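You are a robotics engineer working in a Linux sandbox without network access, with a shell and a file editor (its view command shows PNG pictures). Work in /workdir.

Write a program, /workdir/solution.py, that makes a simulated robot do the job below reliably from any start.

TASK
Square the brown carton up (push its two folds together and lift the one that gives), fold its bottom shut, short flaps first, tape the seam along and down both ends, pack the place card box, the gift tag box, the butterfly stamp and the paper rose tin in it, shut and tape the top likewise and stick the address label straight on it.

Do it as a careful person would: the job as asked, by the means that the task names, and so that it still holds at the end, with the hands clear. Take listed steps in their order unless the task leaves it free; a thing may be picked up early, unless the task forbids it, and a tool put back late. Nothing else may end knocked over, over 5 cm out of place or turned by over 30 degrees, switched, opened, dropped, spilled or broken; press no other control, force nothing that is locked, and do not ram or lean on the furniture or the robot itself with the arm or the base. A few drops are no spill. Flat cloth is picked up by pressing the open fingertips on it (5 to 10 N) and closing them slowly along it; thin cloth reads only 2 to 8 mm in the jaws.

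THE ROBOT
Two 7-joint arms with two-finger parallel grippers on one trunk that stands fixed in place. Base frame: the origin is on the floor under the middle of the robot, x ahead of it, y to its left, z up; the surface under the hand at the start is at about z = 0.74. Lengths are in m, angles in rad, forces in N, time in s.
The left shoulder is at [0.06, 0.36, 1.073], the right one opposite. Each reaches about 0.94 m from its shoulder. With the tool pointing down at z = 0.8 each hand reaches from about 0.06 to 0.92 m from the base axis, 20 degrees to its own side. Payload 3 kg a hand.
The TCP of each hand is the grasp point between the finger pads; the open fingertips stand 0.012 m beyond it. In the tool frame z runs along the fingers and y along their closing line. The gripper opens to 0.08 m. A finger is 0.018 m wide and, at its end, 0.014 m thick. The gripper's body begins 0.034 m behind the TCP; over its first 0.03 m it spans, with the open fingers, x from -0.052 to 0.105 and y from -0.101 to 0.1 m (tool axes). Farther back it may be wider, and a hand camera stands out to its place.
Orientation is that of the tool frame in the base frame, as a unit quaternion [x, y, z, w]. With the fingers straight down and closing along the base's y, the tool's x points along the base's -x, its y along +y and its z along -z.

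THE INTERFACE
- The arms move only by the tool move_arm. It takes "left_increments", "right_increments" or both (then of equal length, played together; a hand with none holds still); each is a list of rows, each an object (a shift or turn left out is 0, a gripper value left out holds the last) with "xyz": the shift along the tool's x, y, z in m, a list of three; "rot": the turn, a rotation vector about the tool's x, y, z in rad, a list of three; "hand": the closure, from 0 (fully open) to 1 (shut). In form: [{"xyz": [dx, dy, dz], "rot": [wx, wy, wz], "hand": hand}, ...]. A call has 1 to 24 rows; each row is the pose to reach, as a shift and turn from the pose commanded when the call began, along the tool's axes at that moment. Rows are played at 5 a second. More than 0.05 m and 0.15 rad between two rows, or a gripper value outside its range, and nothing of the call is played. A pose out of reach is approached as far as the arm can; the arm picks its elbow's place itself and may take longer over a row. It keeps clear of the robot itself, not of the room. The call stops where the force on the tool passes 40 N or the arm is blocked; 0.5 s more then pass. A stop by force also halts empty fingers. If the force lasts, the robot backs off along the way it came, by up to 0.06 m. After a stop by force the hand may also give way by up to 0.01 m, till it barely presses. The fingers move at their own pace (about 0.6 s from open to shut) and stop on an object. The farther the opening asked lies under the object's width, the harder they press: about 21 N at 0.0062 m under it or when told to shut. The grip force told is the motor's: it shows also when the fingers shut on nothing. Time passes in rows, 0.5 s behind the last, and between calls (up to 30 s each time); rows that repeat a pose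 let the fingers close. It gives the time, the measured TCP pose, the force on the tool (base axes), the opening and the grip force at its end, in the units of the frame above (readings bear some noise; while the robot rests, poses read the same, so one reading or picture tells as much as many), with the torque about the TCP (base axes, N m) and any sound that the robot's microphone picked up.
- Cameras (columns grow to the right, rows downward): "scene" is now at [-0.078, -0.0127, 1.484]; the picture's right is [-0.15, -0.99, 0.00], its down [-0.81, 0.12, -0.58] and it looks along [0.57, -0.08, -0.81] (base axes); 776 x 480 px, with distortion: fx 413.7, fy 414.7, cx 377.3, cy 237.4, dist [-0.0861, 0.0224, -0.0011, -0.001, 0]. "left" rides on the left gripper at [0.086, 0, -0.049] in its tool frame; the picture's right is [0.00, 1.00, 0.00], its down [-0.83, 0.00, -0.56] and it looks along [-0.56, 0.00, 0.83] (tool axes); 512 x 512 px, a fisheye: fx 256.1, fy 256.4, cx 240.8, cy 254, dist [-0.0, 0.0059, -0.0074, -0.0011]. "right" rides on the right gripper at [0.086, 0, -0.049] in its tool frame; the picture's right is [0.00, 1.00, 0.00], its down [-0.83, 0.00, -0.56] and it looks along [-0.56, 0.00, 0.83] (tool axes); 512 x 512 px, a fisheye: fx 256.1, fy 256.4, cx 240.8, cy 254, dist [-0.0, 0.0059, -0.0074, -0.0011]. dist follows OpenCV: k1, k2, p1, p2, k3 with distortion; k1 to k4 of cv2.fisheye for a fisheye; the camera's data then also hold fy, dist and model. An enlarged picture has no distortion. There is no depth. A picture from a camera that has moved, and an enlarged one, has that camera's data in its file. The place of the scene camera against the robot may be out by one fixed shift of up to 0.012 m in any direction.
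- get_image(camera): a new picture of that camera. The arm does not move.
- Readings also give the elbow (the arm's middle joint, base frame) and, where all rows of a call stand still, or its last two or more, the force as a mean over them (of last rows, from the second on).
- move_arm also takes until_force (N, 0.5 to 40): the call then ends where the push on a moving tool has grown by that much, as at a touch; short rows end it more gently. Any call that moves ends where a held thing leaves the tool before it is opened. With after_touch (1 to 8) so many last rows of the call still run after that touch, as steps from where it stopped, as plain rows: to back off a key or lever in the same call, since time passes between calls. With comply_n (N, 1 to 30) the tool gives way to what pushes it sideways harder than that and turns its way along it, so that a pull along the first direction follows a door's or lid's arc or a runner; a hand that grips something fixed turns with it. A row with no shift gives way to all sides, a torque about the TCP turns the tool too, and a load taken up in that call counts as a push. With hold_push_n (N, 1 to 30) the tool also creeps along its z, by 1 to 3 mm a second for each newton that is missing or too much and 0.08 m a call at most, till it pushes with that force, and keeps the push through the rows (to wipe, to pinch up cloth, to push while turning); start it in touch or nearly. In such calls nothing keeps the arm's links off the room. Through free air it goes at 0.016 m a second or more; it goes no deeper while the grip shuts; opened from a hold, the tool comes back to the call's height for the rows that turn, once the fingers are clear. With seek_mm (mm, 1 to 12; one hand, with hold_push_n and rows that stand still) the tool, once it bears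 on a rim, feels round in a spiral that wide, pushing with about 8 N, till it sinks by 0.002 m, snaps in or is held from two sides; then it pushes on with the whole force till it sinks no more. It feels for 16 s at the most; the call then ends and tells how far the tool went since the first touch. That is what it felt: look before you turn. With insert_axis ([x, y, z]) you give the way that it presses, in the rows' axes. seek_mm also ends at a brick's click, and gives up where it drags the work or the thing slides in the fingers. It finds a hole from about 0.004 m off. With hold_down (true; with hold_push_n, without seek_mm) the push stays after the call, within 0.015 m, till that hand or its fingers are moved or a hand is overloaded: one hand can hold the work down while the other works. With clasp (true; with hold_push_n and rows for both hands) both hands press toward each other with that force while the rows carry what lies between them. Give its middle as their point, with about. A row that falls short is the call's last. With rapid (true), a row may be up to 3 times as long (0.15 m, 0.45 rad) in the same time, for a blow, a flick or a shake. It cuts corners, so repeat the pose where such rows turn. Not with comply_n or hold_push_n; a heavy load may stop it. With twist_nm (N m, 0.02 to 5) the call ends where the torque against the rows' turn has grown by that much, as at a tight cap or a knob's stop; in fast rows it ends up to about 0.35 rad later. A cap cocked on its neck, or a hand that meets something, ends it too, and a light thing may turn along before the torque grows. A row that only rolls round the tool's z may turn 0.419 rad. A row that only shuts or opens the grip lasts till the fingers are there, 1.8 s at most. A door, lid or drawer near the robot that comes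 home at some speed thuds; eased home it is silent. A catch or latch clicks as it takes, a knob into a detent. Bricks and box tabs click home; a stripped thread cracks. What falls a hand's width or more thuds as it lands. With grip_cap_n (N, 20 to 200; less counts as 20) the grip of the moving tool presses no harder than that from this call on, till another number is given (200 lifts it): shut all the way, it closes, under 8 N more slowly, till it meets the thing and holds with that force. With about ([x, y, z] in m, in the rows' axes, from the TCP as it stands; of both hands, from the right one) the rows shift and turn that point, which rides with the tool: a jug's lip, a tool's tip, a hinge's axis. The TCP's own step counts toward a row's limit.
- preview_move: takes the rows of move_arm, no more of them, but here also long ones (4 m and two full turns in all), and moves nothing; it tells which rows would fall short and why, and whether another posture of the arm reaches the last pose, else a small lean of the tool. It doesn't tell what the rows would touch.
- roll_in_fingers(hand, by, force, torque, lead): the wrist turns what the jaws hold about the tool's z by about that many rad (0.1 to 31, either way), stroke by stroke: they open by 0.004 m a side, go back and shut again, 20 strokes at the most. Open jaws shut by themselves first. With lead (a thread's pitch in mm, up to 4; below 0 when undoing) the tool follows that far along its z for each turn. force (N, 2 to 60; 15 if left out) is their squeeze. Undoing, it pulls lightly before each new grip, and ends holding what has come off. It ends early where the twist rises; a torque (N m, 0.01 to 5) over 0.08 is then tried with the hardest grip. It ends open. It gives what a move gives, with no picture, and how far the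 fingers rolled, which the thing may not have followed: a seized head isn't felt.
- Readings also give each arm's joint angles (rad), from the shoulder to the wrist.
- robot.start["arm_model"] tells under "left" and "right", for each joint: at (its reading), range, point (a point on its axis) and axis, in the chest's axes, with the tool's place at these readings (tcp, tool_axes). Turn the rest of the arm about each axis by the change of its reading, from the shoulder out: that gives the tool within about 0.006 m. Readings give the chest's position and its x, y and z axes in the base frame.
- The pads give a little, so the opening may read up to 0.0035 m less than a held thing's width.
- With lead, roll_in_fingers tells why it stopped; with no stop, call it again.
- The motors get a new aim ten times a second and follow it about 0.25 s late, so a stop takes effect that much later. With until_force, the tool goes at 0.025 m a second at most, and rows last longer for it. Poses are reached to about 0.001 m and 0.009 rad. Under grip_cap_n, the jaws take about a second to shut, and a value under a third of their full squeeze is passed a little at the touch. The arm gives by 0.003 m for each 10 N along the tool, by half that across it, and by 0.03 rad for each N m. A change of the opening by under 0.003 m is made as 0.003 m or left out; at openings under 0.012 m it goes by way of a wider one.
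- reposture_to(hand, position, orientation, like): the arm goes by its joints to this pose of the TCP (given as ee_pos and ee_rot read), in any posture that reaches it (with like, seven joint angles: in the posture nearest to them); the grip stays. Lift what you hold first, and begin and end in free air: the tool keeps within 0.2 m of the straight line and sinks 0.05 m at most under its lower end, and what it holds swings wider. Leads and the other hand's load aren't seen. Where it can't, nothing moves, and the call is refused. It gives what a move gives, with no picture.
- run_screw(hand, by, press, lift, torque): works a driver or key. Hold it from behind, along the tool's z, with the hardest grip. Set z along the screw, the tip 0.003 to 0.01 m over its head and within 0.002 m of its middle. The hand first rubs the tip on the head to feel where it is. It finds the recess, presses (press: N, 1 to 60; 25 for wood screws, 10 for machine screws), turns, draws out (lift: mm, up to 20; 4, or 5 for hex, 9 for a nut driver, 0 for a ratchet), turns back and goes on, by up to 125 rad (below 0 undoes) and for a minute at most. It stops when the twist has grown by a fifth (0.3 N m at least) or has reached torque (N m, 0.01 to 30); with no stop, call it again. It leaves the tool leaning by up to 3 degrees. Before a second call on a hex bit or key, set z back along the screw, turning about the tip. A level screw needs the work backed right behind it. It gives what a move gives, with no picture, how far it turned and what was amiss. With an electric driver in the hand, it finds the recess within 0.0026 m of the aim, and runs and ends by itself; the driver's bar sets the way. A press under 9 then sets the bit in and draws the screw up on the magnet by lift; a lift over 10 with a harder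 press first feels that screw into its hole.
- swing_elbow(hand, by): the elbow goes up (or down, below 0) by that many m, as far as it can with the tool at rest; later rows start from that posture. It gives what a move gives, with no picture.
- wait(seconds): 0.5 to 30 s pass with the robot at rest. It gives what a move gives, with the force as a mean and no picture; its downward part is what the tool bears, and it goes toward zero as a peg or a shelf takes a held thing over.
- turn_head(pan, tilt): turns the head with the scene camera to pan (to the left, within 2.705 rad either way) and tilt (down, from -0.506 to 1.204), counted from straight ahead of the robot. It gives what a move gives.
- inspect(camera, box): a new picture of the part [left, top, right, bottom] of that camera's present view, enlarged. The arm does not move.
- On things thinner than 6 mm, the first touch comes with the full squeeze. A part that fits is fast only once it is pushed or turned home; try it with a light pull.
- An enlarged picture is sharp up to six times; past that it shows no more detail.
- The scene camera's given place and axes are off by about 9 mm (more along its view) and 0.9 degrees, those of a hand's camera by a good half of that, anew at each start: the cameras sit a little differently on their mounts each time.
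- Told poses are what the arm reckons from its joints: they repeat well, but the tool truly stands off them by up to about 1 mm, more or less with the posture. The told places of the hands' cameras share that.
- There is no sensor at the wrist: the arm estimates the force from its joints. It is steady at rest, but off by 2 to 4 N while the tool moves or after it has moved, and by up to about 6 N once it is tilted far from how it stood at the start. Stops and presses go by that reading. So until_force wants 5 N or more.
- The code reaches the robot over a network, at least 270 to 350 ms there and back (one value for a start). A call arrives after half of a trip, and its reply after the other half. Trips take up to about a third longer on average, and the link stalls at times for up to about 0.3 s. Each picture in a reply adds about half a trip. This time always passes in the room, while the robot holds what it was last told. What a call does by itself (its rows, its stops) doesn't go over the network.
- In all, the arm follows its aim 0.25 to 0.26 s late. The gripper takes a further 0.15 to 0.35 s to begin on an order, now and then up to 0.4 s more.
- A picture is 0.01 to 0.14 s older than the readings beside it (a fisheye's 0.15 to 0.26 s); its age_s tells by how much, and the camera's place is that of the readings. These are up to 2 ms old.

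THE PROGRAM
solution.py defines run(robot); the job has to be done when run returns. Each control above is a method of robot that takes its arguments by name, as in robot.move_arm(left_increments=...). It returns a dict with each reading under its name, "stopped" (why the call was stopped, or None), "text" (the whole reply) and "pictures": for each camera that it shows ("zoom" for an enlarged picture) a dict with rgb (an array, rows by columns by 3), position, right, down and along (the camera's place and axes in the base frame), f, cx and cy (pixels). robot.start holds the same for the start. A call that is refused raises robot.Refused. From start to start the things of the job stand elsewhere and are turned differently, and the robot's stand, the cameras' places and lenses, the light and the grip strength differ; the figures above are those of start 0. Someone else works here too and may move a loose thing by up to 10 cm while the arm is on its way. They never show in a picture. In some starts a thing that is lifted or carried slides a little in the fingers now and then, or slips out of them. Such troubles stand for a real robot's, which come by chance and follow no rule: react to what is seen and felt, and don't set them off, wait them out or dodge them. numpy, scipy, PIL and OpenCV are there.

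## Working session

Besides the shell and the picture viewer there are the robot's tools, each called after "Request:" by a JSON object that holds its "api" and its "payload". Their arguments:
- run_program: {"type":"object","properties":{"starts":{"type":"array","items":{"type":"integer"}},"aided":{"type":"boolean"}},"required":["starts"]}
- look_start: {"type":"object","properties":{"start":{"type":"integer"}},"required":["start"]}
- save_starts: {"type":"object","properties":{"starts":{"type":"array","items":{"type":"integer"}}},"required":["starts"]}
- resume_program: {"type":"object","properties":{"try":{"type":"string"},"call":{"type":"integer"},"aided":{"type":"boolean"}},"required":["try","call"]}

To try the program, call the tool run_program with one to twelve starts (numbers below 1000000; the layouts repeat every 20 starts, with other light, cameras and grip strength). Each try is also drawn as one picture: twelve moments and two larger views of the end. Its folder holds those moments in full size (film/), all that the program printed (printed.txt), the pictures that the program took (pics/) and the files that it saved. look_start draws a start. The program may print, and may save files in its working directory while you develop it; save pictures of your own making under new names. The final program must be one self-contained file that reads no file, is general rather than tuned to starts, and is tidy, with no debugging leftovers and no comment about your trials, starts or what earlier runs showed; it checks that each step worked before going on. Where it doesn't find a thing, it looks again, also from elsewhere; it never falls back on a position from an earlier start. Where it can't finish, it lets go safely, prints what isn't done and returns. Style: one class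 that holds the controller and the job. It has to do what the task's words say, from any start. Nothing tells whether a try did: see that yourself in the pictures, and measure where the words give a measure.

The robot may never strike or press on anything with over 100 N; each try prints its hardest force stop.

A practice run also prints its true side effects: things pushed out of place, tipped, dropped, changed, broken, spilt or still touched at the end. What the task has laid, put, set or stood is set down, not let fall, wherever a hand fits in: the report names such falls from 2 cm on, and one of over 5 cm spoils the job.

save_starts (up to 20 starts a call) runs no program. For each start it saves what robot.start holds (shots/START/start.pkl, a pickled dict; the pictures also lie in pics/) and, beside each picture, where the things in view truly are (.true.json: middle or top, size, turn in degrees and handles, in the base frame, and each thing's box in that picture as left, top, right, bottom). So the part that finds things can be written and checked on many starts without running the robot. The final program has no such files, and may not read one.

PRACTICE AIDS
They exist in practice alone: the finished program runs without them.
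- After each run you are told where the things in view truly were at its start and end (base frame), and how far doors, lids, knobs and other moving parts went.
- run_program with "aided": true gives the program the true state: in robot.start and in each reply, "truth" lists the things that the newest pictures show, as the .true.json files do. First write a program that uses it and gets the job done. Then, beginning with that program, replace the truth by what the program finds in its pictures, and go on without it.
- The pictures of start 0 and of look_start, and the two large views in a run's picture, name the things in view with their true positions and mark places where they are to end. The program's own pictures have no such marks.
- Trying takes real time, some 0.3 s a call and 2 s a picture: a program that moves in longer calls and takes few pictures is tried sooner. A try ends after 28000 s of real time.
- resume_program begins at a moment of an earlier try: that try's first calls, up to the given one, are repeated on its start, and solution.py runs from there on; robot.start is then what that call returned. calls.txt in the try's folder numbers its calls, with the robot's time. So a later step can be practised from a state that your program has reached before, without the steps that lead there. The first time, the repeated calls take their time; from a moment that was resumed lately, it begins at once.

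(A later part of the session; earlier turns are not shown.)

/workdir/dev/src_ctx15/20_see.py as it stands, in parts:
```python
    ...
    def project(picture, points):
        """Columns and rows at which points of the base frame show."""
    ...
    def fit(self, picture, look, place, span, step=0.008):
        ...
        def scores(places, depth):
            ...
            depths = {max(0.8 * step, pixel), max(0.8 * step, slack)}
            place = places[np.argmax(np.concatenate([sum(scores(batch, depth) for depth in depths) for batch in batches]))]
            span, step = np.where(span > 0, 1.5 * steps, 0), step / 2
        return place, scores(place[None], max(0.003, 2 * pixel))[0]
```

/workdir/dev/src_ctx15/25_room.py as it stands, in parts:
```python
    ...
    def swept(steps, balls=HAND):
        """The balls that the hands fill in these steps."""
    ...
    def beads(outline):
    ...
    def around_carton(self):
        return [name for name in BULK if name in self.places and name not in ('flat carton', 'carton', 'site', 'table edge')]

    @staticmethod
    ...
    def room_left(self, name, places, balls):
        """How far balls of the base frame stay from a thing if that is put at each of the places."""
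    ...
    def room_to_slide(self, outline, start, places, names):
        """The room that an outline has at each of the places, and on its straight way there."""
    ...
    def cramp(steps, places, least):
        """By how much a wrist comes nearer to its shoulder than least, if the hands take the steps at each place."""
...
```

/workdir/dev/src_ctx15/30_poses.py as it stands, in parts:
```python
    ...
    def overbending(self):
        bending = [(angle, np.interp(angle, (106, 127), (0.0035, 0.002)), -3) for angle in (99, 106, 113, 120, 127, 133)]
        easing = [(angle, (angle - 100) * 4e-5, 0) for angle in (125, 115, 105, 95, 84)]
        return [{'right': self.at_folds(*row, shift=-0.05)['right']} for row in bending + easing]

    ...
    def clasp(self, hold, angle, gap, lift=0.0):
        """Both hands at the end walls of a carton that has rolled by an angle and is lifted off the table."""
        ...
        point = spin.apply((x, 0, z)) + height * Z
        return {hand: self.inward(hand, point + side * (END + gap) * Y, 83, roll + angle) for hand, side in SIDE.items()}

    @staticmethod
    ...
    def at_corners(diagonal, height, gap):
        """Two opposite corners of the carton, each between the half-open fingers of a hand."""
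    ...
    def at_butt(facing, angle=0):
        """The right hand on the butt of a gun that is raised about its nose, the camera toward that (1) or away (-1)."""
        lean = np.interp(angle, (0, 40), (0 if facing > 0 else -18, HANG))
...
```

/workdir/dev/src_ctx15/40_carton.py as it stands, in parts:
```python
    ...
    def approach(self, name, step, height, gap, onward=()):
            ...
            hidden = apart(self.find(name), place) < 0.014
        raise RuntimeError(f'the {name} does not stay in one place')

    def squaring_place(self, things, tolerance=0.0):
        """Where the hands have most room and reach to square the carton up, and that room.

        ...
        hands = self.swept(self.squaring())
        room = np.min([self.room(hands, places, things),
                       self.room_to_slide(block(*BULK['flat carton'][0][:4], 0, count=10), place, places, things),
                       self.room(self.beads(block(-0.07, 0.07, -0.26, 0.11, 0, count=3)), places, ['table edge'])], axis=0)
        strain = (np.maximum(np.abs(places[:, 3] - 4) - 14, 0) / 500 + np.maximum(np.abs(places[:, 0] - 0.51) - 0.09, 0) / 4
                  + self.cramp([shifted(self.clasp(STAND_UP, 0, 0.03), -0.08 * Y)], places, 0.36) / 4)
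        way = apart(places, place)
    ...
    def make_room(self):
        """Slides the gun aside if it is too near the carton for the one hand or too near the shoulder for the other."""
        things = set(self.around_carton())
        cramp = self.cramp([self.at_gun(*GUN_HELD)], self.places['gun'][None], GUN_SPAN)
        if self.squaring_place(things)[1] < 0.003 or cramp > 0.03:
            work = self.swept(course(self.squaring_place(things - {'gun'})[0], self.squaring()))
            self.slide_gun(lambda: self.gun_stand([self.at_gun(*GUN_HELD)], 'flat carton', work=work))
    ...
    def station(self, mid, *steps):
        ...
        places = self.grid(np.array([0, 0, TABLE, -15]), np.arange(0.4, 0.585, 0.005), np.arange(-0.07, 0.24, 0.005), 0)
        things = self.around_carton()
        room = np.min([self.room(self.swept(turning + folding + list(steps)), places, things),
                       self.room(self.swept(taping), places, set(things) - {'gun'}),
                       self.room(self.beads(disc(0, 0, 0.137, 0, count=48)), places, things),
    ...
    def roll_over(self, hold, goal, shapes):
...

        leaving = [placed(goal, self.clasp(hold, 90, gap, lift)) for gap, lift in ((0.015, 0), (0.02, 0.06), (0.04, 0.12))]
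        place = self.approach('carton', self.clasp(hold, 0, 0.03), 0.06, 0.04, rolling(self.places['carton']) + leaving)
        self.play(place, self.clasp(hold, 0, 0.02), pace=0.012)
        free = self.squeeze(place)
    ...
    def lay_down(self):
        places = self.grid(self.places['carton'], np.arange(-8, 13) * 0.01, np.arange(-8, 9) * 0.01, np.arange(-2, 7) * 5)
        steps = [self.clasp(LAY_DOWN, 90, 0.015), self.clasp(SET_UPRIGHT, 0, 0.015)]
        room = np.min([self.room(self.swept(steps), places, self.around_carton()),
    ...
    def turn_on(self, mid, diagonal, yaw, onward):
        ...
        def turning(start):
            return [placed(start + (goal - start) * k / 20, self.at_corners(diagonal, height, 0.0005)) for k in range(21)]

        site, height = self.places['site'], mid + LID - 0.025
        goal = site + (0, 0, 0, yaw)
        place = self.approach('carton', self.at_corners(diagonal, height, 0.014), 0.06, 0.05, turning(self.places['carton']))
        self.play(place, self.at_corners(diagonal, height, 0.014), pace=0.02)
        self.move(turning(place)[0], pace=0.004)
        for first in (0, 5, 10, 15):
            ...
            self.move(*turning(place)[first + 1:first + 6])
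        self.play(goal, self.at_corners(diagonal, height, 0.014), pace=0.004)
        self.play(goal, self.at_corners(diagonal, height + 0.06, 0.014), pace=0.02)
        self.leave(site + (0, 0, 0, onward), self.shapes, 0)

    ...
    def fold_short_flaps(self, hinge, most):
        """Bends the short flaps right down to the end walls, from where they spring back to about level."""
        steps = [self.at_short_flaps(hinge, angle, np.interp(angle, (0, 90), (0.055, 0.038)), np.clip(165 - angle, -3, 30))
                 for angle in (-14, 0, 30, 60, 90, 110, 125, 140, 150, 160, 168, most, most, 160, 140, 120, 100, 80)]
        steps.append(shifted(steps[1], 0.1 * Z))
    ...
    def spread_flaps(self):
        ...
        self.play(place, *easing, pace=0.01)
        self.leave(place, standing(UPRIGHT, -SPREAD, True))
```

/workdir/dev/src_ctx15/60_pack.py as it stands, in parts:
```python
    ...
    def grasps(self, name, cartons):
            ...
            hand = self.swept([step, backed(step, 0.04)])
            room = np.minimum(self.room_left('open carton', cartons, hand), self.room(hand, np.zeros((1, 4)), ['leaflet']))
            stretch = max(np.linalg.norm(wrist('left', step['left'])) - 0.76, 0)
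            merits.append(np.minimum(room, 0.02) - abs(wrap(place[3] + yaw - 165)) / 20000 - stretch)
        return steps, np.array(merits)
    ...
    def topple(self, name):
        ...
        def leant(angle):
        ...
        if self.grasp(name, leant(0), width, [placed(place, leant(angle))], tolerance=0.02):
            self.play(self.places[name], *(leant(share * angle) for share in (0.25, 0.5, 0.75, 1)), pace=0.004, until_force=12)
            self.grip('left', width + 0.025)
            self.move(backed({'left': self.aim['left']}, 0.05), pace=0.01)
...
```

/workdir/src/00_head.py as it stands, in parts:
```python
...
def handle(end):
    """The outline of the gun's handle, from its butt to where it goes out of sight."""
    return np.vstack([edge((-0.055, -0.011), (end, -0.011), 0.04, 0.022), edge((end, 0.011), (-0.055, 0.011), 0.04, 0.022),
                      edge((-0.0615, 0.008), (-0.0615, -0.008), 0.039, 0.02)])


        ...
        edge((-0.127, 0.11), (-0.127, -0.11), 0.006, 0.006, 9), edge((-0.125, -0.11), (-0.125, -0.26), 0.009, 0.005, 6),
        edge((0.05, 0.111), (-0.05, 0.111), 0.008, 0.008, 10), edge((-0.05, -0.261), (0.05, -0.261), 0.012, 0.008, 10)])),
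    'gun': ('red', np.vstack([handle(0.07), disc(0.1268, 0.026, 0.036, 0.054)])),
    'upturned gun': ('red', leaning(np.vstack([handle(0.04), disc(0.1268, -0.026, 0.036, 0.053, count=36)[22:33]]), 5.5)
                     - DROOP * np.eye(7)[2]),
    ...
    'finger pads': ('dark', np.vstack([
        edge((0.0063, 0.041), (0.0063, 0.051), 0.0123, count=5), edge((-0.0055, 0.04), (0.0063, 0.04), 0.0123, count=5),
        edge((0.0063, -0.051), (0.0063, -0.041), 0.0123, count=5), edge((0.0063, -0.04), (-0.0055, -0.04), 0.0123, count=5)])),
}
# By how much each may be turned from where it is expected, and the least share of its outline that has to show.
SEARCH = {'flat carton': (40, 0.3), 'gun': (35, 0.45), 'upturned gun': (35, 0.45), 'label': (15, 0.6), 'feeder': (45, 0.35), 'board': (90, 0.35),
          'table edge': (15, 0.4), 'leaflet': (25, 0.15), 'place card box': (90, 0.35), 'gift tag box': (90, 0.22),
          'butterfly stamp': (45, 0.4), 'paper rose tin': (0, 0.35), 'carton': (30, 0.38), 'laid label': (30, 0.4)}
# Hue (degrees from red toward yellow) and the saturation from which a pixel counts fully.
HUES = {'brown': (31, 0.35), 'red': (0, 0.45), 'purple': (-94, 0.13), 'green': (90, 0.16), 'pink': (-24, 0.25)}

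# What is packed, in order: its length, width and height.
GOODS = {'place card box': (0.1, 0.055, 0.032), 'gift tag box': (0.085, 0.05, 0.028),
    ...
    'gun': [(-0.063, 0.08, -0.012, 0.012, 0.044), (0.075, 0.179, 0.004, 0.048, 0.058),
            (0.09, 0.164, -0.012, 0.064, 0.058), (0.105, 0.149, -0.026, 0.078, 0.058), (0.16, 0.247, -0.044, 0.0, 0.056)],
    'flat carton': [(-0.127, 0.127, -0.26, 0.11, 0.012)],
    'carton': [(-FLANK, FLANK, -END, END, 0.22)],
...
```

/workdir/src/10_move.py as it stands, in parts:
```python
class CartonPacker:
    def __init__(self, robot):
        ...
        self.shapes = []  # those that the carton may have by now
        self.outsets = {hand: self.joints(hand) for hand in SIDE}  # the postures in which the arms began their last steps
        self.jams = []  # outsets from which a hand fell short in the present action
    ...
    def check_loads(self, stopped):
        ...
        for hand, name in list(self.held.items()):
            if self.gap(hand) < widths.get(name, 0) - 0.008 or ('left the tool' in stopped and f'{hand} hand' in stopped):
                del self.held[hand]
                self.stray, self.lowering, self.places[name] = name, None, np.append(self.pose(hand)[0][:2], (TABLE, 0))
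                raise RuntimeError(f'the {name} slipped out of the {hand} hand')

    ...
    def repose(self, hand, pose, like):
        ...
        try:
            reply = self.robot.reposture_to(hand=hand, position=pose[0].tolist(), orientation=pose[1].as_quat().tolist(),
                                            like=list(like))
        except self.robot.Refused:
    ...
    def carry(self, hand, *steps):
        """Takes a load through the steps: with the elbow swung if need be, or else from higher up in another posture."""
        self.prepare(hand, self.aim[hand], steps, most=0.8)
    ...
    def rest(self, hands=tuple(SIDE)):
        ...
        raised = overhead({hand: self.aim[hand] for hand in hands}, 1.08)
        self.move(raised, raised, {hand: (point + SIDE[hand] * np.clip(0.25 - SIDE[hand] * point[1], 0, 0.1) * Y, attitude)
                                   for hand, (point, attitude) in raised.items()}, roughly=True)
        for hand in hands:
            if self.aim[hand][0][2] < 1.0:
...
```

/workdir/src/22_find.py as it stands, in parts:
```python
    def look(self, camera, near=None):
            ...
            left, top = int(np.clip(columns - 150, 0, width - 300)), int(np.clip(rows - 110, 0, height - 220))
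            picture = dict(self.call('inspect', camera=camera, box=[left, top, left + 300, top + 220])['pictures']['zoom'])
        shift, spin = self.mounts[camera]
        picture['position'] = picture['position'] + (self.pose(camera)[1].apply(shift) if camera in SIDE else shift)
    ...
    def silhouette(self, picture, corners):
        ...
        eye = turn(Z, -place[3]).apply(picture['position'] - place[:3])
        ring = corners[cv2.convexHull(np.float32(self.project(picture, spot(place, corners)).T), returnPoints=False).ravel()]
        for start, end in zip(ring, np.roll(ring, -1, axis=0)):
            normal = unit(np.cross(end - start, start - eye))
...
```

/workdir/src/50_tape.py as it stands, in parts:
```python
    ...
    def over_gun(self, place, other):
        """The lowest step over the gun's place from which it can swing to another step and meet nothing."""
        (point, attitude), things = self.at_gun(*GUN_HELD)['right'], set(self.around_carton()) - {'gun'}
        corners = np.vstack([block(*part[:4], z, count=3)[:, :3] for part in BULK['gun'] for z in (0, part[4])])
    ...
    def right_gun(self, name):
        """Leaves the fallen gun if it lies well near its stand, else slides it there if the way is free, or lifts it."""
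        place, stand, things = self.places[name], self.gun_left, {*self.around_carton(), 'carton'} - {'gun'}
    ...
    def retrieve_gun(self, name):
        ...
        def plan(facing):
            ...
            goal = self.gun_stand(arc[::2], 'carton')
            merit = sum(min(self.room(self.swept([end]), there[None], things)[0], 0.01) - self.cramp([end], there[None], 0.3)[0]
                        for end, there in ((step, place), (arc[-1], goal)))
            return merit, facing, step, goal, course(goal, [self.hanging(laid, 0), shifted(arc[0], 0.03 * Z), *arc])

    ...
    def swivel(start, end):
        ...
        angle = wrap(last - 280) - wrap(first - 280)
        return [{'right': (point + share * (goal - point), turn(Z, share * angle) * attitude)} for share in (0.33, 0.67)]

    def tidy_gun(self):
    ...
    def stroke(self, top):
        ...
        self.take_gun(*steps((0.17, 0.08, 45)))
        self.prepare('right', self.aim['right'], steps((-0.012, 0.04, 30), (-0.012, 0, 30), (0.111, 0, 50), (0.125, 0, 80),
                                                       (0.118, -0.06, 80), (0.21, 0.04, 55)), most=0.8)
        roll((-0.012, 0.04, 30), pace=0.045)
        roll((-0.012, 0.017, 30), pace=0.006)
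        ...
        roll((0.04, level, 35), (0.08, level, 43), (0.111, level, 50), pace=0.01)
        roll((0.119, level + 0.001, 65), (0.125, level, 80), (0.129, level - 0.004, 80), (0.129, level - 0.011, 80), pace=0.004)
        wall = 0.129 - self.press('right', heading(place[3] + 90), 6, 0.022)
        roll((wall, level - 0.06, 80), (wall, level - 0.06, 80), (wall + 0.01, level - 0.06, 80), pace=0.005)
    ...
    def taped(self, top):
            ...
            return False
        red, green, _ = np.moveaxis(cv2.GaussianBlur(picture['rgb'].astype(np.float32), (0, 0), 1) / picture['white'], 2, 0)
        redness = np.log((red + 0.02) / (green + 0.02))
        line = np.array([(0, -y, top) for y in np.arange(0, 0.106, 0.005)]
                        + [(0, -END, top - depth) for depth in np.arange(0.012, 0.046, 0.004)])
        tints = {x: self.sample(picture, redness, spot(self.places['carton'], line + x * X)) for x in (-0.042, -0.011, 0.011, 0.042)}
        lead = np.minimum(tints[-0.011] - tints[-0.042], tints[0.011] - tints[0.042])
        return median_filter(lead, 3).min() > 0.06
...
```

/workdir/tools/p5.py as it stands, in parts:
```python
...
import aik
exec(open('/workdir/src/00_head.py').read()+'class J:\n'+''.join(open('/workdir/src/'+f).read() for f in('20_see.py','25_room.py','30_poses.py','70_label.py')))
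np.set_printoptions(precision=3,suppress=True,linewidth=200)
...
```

```bash
cd /workdir && python3 - <<'EOF'
exec(open('/workdir/tools/sub.py').read())
sub('00_head.py', """    return np.vstack([edge((-0.055, -0.011), (end, -0.011), 0.04, 0.022), edge((end, 0.011), (-0.055, 0.011), 0.04, 0.022),
""", """    return np.vstack([edge((-0.055, -0.011), (end, -0.011), 0.04, 0.022),
                      edge((end, 0.011), (-0.055, 0.011), 0.04, 0.022),
""")
sub('00_head.py', """        edge((0.05, 0.111), (-0.05, 0.111), 0.008, 0.008, 10), edge((-0.05, -0.261), (0.05, -0.261), 0.012, 0.008, 10)])),
""", """        edge((0.05, 0.111), (-0.05, 0.111), 0.008, 0.008, 10),
        edge((-0.05, -0.261), (0.05, -0.261), 0.012, 0.008, 10)])),
""")
between('00_head.py', "        edge((0.0063, 0.041), (0.0063, 0.051)", "# Hue (degrees", """        edge((0.0063, 0.041), (0.0063, 0.051), 0.0123, count=5),
        edge((-0.0055, 0.04), (0.0063, 0.04), 0.0123, count=5),
        edge((0.0063, -0.051), (0.0063, -0.041), 0.0123, count=5),
        edge((0.0063, -0.04), (-0.0055, -0.04), 0.0123, count=5)])),
}
# By how much each may be turned from where it is expected, and the least share of its outline that has to show.
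SEARCH = {'flat carton': (40, 0.3), 'carton': (30, 0.38), 'gun': (35, 0.45), 'upturned gun': (35, 0.45),
          'label': (15, 0.6), 'laid label': (30, 0.4), 'feeder': (45, 0.35), 'board': (90, 0.35),
          'table edge': (15, 0.4), 'leaflet': (25, 0.15), 'place card box': (90, 0.35), 'gift tag box': (90, 0.22),
          'butterfly stamp': (45, 0.4), 'paper rose tin': (0, 0.35)}
""")
sub('00_head.py', """0.058), (0.105, 0.149, -0.026, 0.078, 0.058), (0.16, 0.247, -0.044, 0.0, 0.056)],""", """0.058), (0.105, 0.149, -0.026, 0.078, 0.058),
            (0.16, 0.247, -0.044, 0.0, 0.056)],""")
sub('10_move.py', "# the postures in which the arms began their last steps", "# the postures in which the last steps began")
sub('10_move.py', """            if self.gap(hand) < widths.get(name, 0) - 0.008 or ('left the tool' in stopped and f'{hand} hand' in stopped):
                del self.held[hand]
                self.stray, self.lowering, self.places[name] = name, None, np.append(self.pose(hand)[0][:2], (TABLE, 0))
""", """            gone = 'left the tool' in stopped and f'{hand} hand' in stopped
            if gone or self.gap(hand) < widths.get(name, 0) - 0.008:
                del self.held[hand]
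                self.stray, self.lowering = name, None
                self.places[name] = np.append(self.pose(hand)[0][:2], (TABLE, 0))
""")
sub('10_move.py', """position=pose[0].tolist(), orientation=pose[1].as_quat().tolist(),
                                            like=list(like))""", """position=pose[0].tolist(),
                                            orientation=pose[1].as_quat().tolist(), like=list(like))""")
sub('10_move.py', "Takes a load through the steps: with the elbow swung if need be, or else from higher up in another posture.", "Takes a load through the steps, if need be with the elbow swung or from higher up in another posture.")
sub('10_move.py', """        self.move(raised, raised, {hand: (point + SIDE[hand] * np.clip(0.25 - SIDE[hand] * point[1], 0, 0.1) * Y, attitude)
                                   for hand, (point, attitude) in raised.items()}, roughly=True)
""", """        parted = {hand: (point + SIDE[hand] * np.clip(0.25 - SIDE[hand] * point[1], 0, 0.1) * Y, attitude)
                  for hand, (point, attitude) in raised.items()}
        self.move(raised, raised, parted, roughly=True)
""")
sub('20_see.py', """            place = places[np.argmax(np.concatenate([sum(scores(batch, depth) for depth in depths) for batch in batches]))]
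""", """            totals = np.concatenate([sum(scores(batch, depth) for depth in depths) for batch in batches])
            place = places[totals.argmax()]
""")
sub('22_find.py', """            picture = dict(self.call('inspect', camera=camera, box=[left, top, left + 300, top + 220])['pictures']['zoom'])
""", """            box = [left, top, left + 300, top + 220]
            picture = dict(self.call('inspect', camera=camera, box=box)['pictures']['zoom'])
""")
sub('22_find.py', """        ring = corners[cv2.convexHull(np.float32(self.project(picture, spot(place, corners)).T), returnPoints=False).ravel()]
""", """        pixels = np.float32(self.project(picture, spot(place, corners)).T)
        ring = corners[cv2.convexHull(pixels, returnPoints=False).ravel()]
""")
sub('25_room.py', """        return [name for name in BULK if name in self.places and name not in ('flat carton', 'carton', 'site', 'table edge')]
""", """        return (BULK.keys() & self.places.keys()) - {'flat carton', 'carton', 'site', 'table edge'}
""")
sub('30_poses.py', """        bending = [(angle, np.interp(angle, (106, 127), (0.0035, 0.002)), -3) for angle in (99, 106, 113, 120, 127, 133)]
""", """        bending = [(angle, np.interp(angle, (106, 127), (0.0035, 0.002)), -3)
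                   for angle in (99, 106, 113, 120, 127, 133)]
""")
sub('30_poses.py', """(END + gap) * Y, 83, roll + angle) for hand, side in SIDE.items()}""", """(END + gap) * Y, 83, roll + angle)
                for hand, side in SIDE.items()}""")
sub('30_poses.py', "The right hand on the butt of a gun that is raised about its nose, the camera toward that (1) or away (-1).", "The right hand on the butt of a gun raised about its nose, the camera toward that (1) or away (-1).")
sub('40_carton.py', """        room = np.min([self.room(hands, places, things),
                       self.room_to_slide(block(*BULK['flat carton'][0][:4], 0, count=10), place, places, things),
                       self.room(self.beads(block(-0.07, 0.07, -0.26, 0.11, 0, count=3)), places, ['table edge'])], axis=0)
        strain = (np.maximum(np.abs(places[:, 3] - 4) - 14, 0) / 500 + np.maximum(np.abs(places[:, 0] - 0.51) - 0.09, 0) / 4
""", """        whole, walls = block(*BULK['flat carton'][0][:4], 0, count=10), block(-0.07, 0.07, -0.26, 0.11, 0, count=3)
        room = np.min([self.room(hands, places, things), self.room_to_slide(whole, place, places, things),
                       self.room(self.beads(walls), places, ['table edge'])], axis=0)
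        strain = (np.maximum(np.abs(places[:, 3] - 4) - 14, 0) / 500
                  + np.maximum(np.abs(places[:, 0] - 0.51) - 0.09, 0) / 4
""")
sub('40_carton.py', """        leaving = [placed(goal, self.clasp(hold, 90, gap, lift)) for gap, lift in ((0.015, 0), (0.02, 0.06), (0.04, 0.12))]
        place = self.approach('carton', self.clasp(hold, 0, 0.03), 0.06, 0.04, rolling(self.places['carton']) + leaving)
""", """        leaving = course(goal, [self.clasp(hold, 90, *row) for row in ((0.015, 0), (0.02, 0.06), (0.04, 0.12))])
        place = self.approach('carton', self.clasp(hold, 0, 0.03), 0.06, 0.04, rolling(self.places['carton']) + leaving)
""")
sub('40_carton.py', """np.arange(-8, 9) * 0.01, np.arange(-2, 7) * 5)""", """np.arange(-8, 9) * 0.01,
                           np.arange(-2, 7) * 5)""")
sub('40_carton.py', """self.at_corners(diagonal, height, 0.0005)) for k in range(21)]""", """self.at_corners(diagonal, height, 0.0005))
                    for k in range(21)]""")
sub('40_carton.py', """        goal = site + (0, 0, 0, yaw)
        place = self.approach('carton', self.at_corners(diagonal, height, 0.014), 0.06, 0.05, turning(self.places['carton']))
        self.play(place, self.at_corners(diagonal, height, 0.014), pace=0.02)
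""", """        goal, clear = site + (0, 0, 0, yaw), self.at_corners(diagonal, height, 0.014)
        place = self.approach('carton', clear, 0.06, 0.05, turning(self.places['carton']))
        self.play(place, clear, pace=0.02)
""")
sub('40_carton.py', """        self.play(goal, self.at_corners(diagonal, height, 0.014), pace=0.004)
        self.play(goal, self.at_corners(diagonal, height + 0.06, 0.014), pace=0.02)
""", """        self.play(goal, clear, pace=0.004)
        self.play(goal, shifted(clear, 0.06 * Z), pace=0.02)
""")
sub('40_carton.py', """np.interp(angle, (0, 90), (0.055, 0.038)), np.clip(165 - angle, -3, 30))""", """np.interp(angle, (0, 90), (0.055, 0.038)),
                                     np.clip(165 - angle, -3, 30))""")
sub('40_carton.py', """        raise RuntimeError(f'the {name} does not stay in one place')


""", """        raise RuntimeError(f'the {name} does not stay in one place')

""")
sub('40_carton.py', "standing(UPRIGHT, -SPREAD, True))\n\n", "standing(UPRIGHT, -SPREAD, True))\n")
sub('50_tape.py', "Leaves the fallen gun if it lies well near its stand, else slides it there if the way is free, or lifts it.", "Leaves the fallen gun if it lies well near its stand; else slides it there, or lifts it if it has to.")
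sub('50_tape.py', """            merit = sum(min(self.room(self.swept([end]), there[None], things)[0], 0.01) - self.cramp([end], there[None], 0.3)[0]
                        for end, there in ((step, place), (arc[-1], goal)))
""", """            merit = sum(min(self.room(self.swept([end]), there, things)[0], 0.01) - self.cramp([end], there, 0.3)[0]
                        for end, there in ((step, place[None]), (arc[-1], goal[None])))
""")
sub('50_tape.py', """turn(Z, share * angle) * attitude)} for share in (0.33, 0.67)]""", """turn(Z, share * angle) * attitude)}
                for share in (0.33, 0.67)]""")
sub('50_tape.py', """        self.prepare('right', self.aim['right'], steps((-0.012, 0.04, 30), (-0.012, 0, 30), (0.111, 0, 50), (0.125, 0, 80),
                                                       (0.118, -0.06, 80), (0.21, 0.04, 55)), most=0.8)
""", """        whole = steps((-0.012, 0.04, 30), (-0.012, 0, 30), (0.111, 0, 50), (0.125, 0, 80), (0.118, -0.06, 80),
                      (0.21, 0.04, 55))
        self.prepare('right', self.aim['right'], whole, most=0.8)
""")
sub('50_tape.py', """(0.129, level - 0.011, 80), pace=0.004)""", """(0.129, level - 0.011, 80),
             pace=0.004)""")
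sub('50_tape.py', """        red, green, _ = np.moveaxis(cv2.GaussianBlur(picture['rgb'].astype(np.float32), (0, 0), 1) / picture['white'], 2, 0)
        redness = np.log((red + 0.02) / (green + 0.02))
""", """        rgb = cv2.GaussianBlur(picture['rgb'].astype(np.float32), (0, 0), 1) / picture['white']
        redness = np.log((rgb[..., 0] + 0.02) / (rgb[..., 1] + 0.02))
""")
sub('50_tape.py', """line + x * X)) for x in (-0.042, -0.011, 0.011, 0.042)}""", """line + x * X))
                 for x in (-0.042, -0.011, 0.011, 0.042)}""")
sub('60_pack.py', """            room = np.minimum(self.room_left('open carton', cartons, hand), self.room(hand, np.zeros((1, 4)), ['leaflet']))
""", """            room = np.minimum(self.room_left('open carton', cartons, hand),
                              self.room(hand, np.zeros((1, 4)), ['leaflet']))
""")
sub('60_pack.py', """            self.play(self.places[name], *(leant(share * angle) for share in (0.25, 0.5, 0.75, 1)), pace=0.004, until_force=12)
""", """            leaning_over = [leant(share * angle) for share in (0.25, 0.5, 0.75, 1)]
            self.play(self.places[name], *leaning_over, pace=0.004, until_force=12)
""")
# around_carton is a set now
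sub('40_carton.py', "things = set(self.around_carton())", "things = self.around_carton()")
sub('40_carton.py', "set(things) - {'gun'}", "things - {'gun'}")
sub('50_tape.py', "set(self.around_carton()) - {'gun'}", "self.around_carton() - {'gun'}")
EOF
python3 tools/build.py final && awk 'length>120 {print FILENAME":"FNR": "length}' src/*.py; grep -n "around_carton" src/*.py | cut -c1-150; cat src/*.py | awk 'prev=="" && $0=="" {print NR} {prev=$0}' | tail -5
```

```text
src/50_tape.py:97: 121
src/50_tape.py:117: 128
src/50_tape.py:144: 121
src/50_tape.py:177: 123
src/50_tape.py:183: 128
src/50_tape.py:194: 124
src/50_tape.py:198: 133
src/60_pack.py:13: 123
src/60_pack.py:52: 127
src/25_room.py:13:    def around_carton(self):
src/40_carton.py:52:        things = set(self.around_carton())
src/40_carton.py:61:            place, goal = self.places['flat carton'], self.squaring_place(self.around_carton(), tolerance)[0]
src/40_carton.py:129:        things = self.around_carton()
src/40_carton.py:171:        room = np.min([self.room(self.swept(steps), places, self.around_carton()),
src/40_carton.py:172:                       self.room(self.beads(block(-0.127, 0.053, -END, END, 0)), places, self.around_carton()),
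src/50_tape.py:28:        gun, things = self.places['gun'], {*self.around_carton(), *others} - {'gun'}
src/50_tape.py:61:        (point, attitude), things = self.at_gun(*GUN_HELD)['right'], set(self.around_carton()) - {'gun'}
src/50_tape.py:98:        place, stand, things = self.places[name], self.gun_left, {*self.around_carton(), 'carton'} - {'gun'}
src/50_tape.py:121:        things = {*self.around_carton(), 'carton'} - {'gun'}
src/60_pack.py:49:        others = {*self.around_carton(), 'carton'} - {self.stray, 'board'}
178
272
1414
1486
1636Traceback (most recent call last):
  File "<stdin>", line 98, in <module>
  File "<string>", line 2, in sub
AssertionError: ('40_carton.py', "        raise RuntimeError(f'the {name} does not stay in one place')\n\n\n")
```

```bash
cd /workdir && python3 - <<'EOF'
exec(open('/workdir/tools/sub.py').read())
sub('40_carton.py', "standing(UPRIGHT, -SPREAD, True))\n\n", "standing(UPRIGHT, -SPREAD, True))\n")
sub('50_tape.py', "Leaves the fallen gun if it lies well near its stand, else slides it there if the way is free, or lifts it.", "Leaves the fallen gun if it lies well near its stand; else slides it there, or lifts it if it has to.")
sub('50_tape.py', """            merit = sum(min(self.room(self.swept([end]), there[None], things)[0], 0.01) - self.cramp([end], there[None], 0.3)[0]
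                        for end, there in ((step, place), (arc[-1], goal)))
""", """            merit = sum(min(self.room(self.swept([end]), there, things)[0], 0.01) - self.cramp([end], there, 0.3)[0]
                        for end, there in ((step, place[None]), (arc[-1], goal[None])))
""")
sub('50_tape.py', """turn(Z, share * angle) * attitude)} for share in (0.33, 0.67)]""", """turn(Z, share * angle) * attitude)}
                for share in (0.33, 0.67)]""")
sub('50_tape.py', """        self.prepare('right', self.aim['right'], steps((-0.012, 0.04, 30), (-0.012, 0, 30), (0.111, 0, 50), (0.125, 0, 80),
                                                       (0.118, -0.06, 80), (0.21, 0.04, 55)), most=0.8)
""", """        whole = steps((-0.012, 0.04, 30), (-0.012, 0, 30), (0.111, 0, 50), (0.125, 0, 80), (0.118, -0.06, 80),
                      (0.21, 0.04, 55))
        self.prepare('right', self.aim['right'], whole, most=0.8)
""")
sub('50_tape.py', """(0.129, level - 0.011, 80), pace=0.004)""", """(0.129, level - 0.011, 80),
             pace=0.004)""")
sub('50_tape.py', """        red, green, _ = np.moveaxis(cv2.GaussianBlur(picture['rgb'].astype(np.float32), (0, 0), 1) / picture['white'], 2, 0)
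        redness = np.log((red + 0.02) / (green + 0.02))
""", """        rgb = cv2.GaussianBlur(picture['rgb'].astype(np.float32), (0, 0), 1) / picture['white']
        redness = np.log((rgb[..., 0] + 0.02) / (rgb[..., 1] + 0.02))
""")
sub('50_tape.py', """line + x * X)) for x in (-0.042, -0.011, 0.011, 0.042)}""", """line + x * X))
                 for x in (-0.042, -0.011, 0.011, 0.042)}""")
sub('60_pack.py', """            room = np.minimum(self.room_left('open carton', cartons, hand), self.room(hand, np.zeros((1, 4)), ['leaflet']))
""", """            room = np.minimum(self.room_left('open carton', cartons, hand),
                              self.room(hand, np.zeros((1, 4)), ['leaflet']))
""")
sub('60_pack.py', """            self.play(self.places[name], *(leant(share * angle) for share in (0.25, 0.5, 0.75, 1)), pace=0.004, until_force=12)
""", """            leaning_over = [leant(share * angle) for share in (0.25, 0.5, 0.75, 1)]
            self.play(self.places[name], *leaning_over, pace=0.004, until_force=12)
""")
sub('40_carton.py', "things = set(self.around_carton())", "things = self.around_carton()")
sub('40_carton.py', "set(things) - {'gun'}", "things - {'gun'}")
sub('50_tape.py', "set(self.around_carton()) - {'gun'}", "self.around_carton() - {'gun'}")
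EOF
python3 tools/build.py final && awk 'length>120 {print FILENAME":"FNR": "length}' src/*.py; cat solution.py | awk 'prev=="" && $0=="" {print NR} {prev=$0}' | tail -4; sed -n '174,180p' solution.py; grep -n "# -----" -B2 solution.py | grep -v "^--" | cut -c1-60 | head -40
```

```text
272
1417
1491
1641
    return np.vstack([edge((-0.055, -0.011), (end, -0.011), 0.04, 0.022),
                      edge((end, 0.011), (-0.055, 0.011), 0.04, 0.022),
                      edge((-0.0615, 0.008), (-0.0615, -0.008), 0.039, 0.02)])


# What is looked for: its colour and its outline in its own frame.
LOOKS = {
290-        self.lowering = None  # the steps that lay the g
291-
292:    # --------------------------------------------------
492-        self.move(homes)
493-
494:    # --------------------------------------------------
746-        self.gun_home = self.gun_left = self.places['gun
747-
748:    # --------------------------------------------------
811-        return place + np.stack(np.meshgrid(x, y, 0, yaw
812-
813:    # --------------------------------------------------
945-        return {'right': ((0, -along, height) + gun.appl
946-
947:    # --------------------------------------------------
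1146-        self.leave(site + (0, 0, 0, onward), self.shape
1147-
1148:    # -------------------------------------------------
1193-        self.play(place, *easing, pace=0.01)
1194-        self.leave(place, standing(UPRIGHT, -SPREAD, Tr
1195:    # -------------------------------------------------
1416-
1417-
1418:    # -------------------------------------------------
1490-
1491-
1492:    # -------------------------------------------------
1569-        if apart(self.find('laid label'), within(self.f
1570-            raise RuntimeError('the label is not straig
1571:    # -------------------------------------------------
```

```bash
cd /workdir && python3 - <<'EOF'
import glob
for f in sorted(glob.glob('/workdir/src/*.py')):
    s=open(f).read().strip('\n')
    open(f,'w').write(s+('\n\n\n' if '00_' in f else '\n' if '90_' in f else '\n\n'))
EOF
python3 tools/build.py final && cat solution.py | awk 'prev=="" && $0=="" {print NR} {prev=$0}' | tail -3; wc solution.py; cp solution.py dev/final_a.py
```

```text
178
272
1641
 1643 10537 89598 solution.py
```

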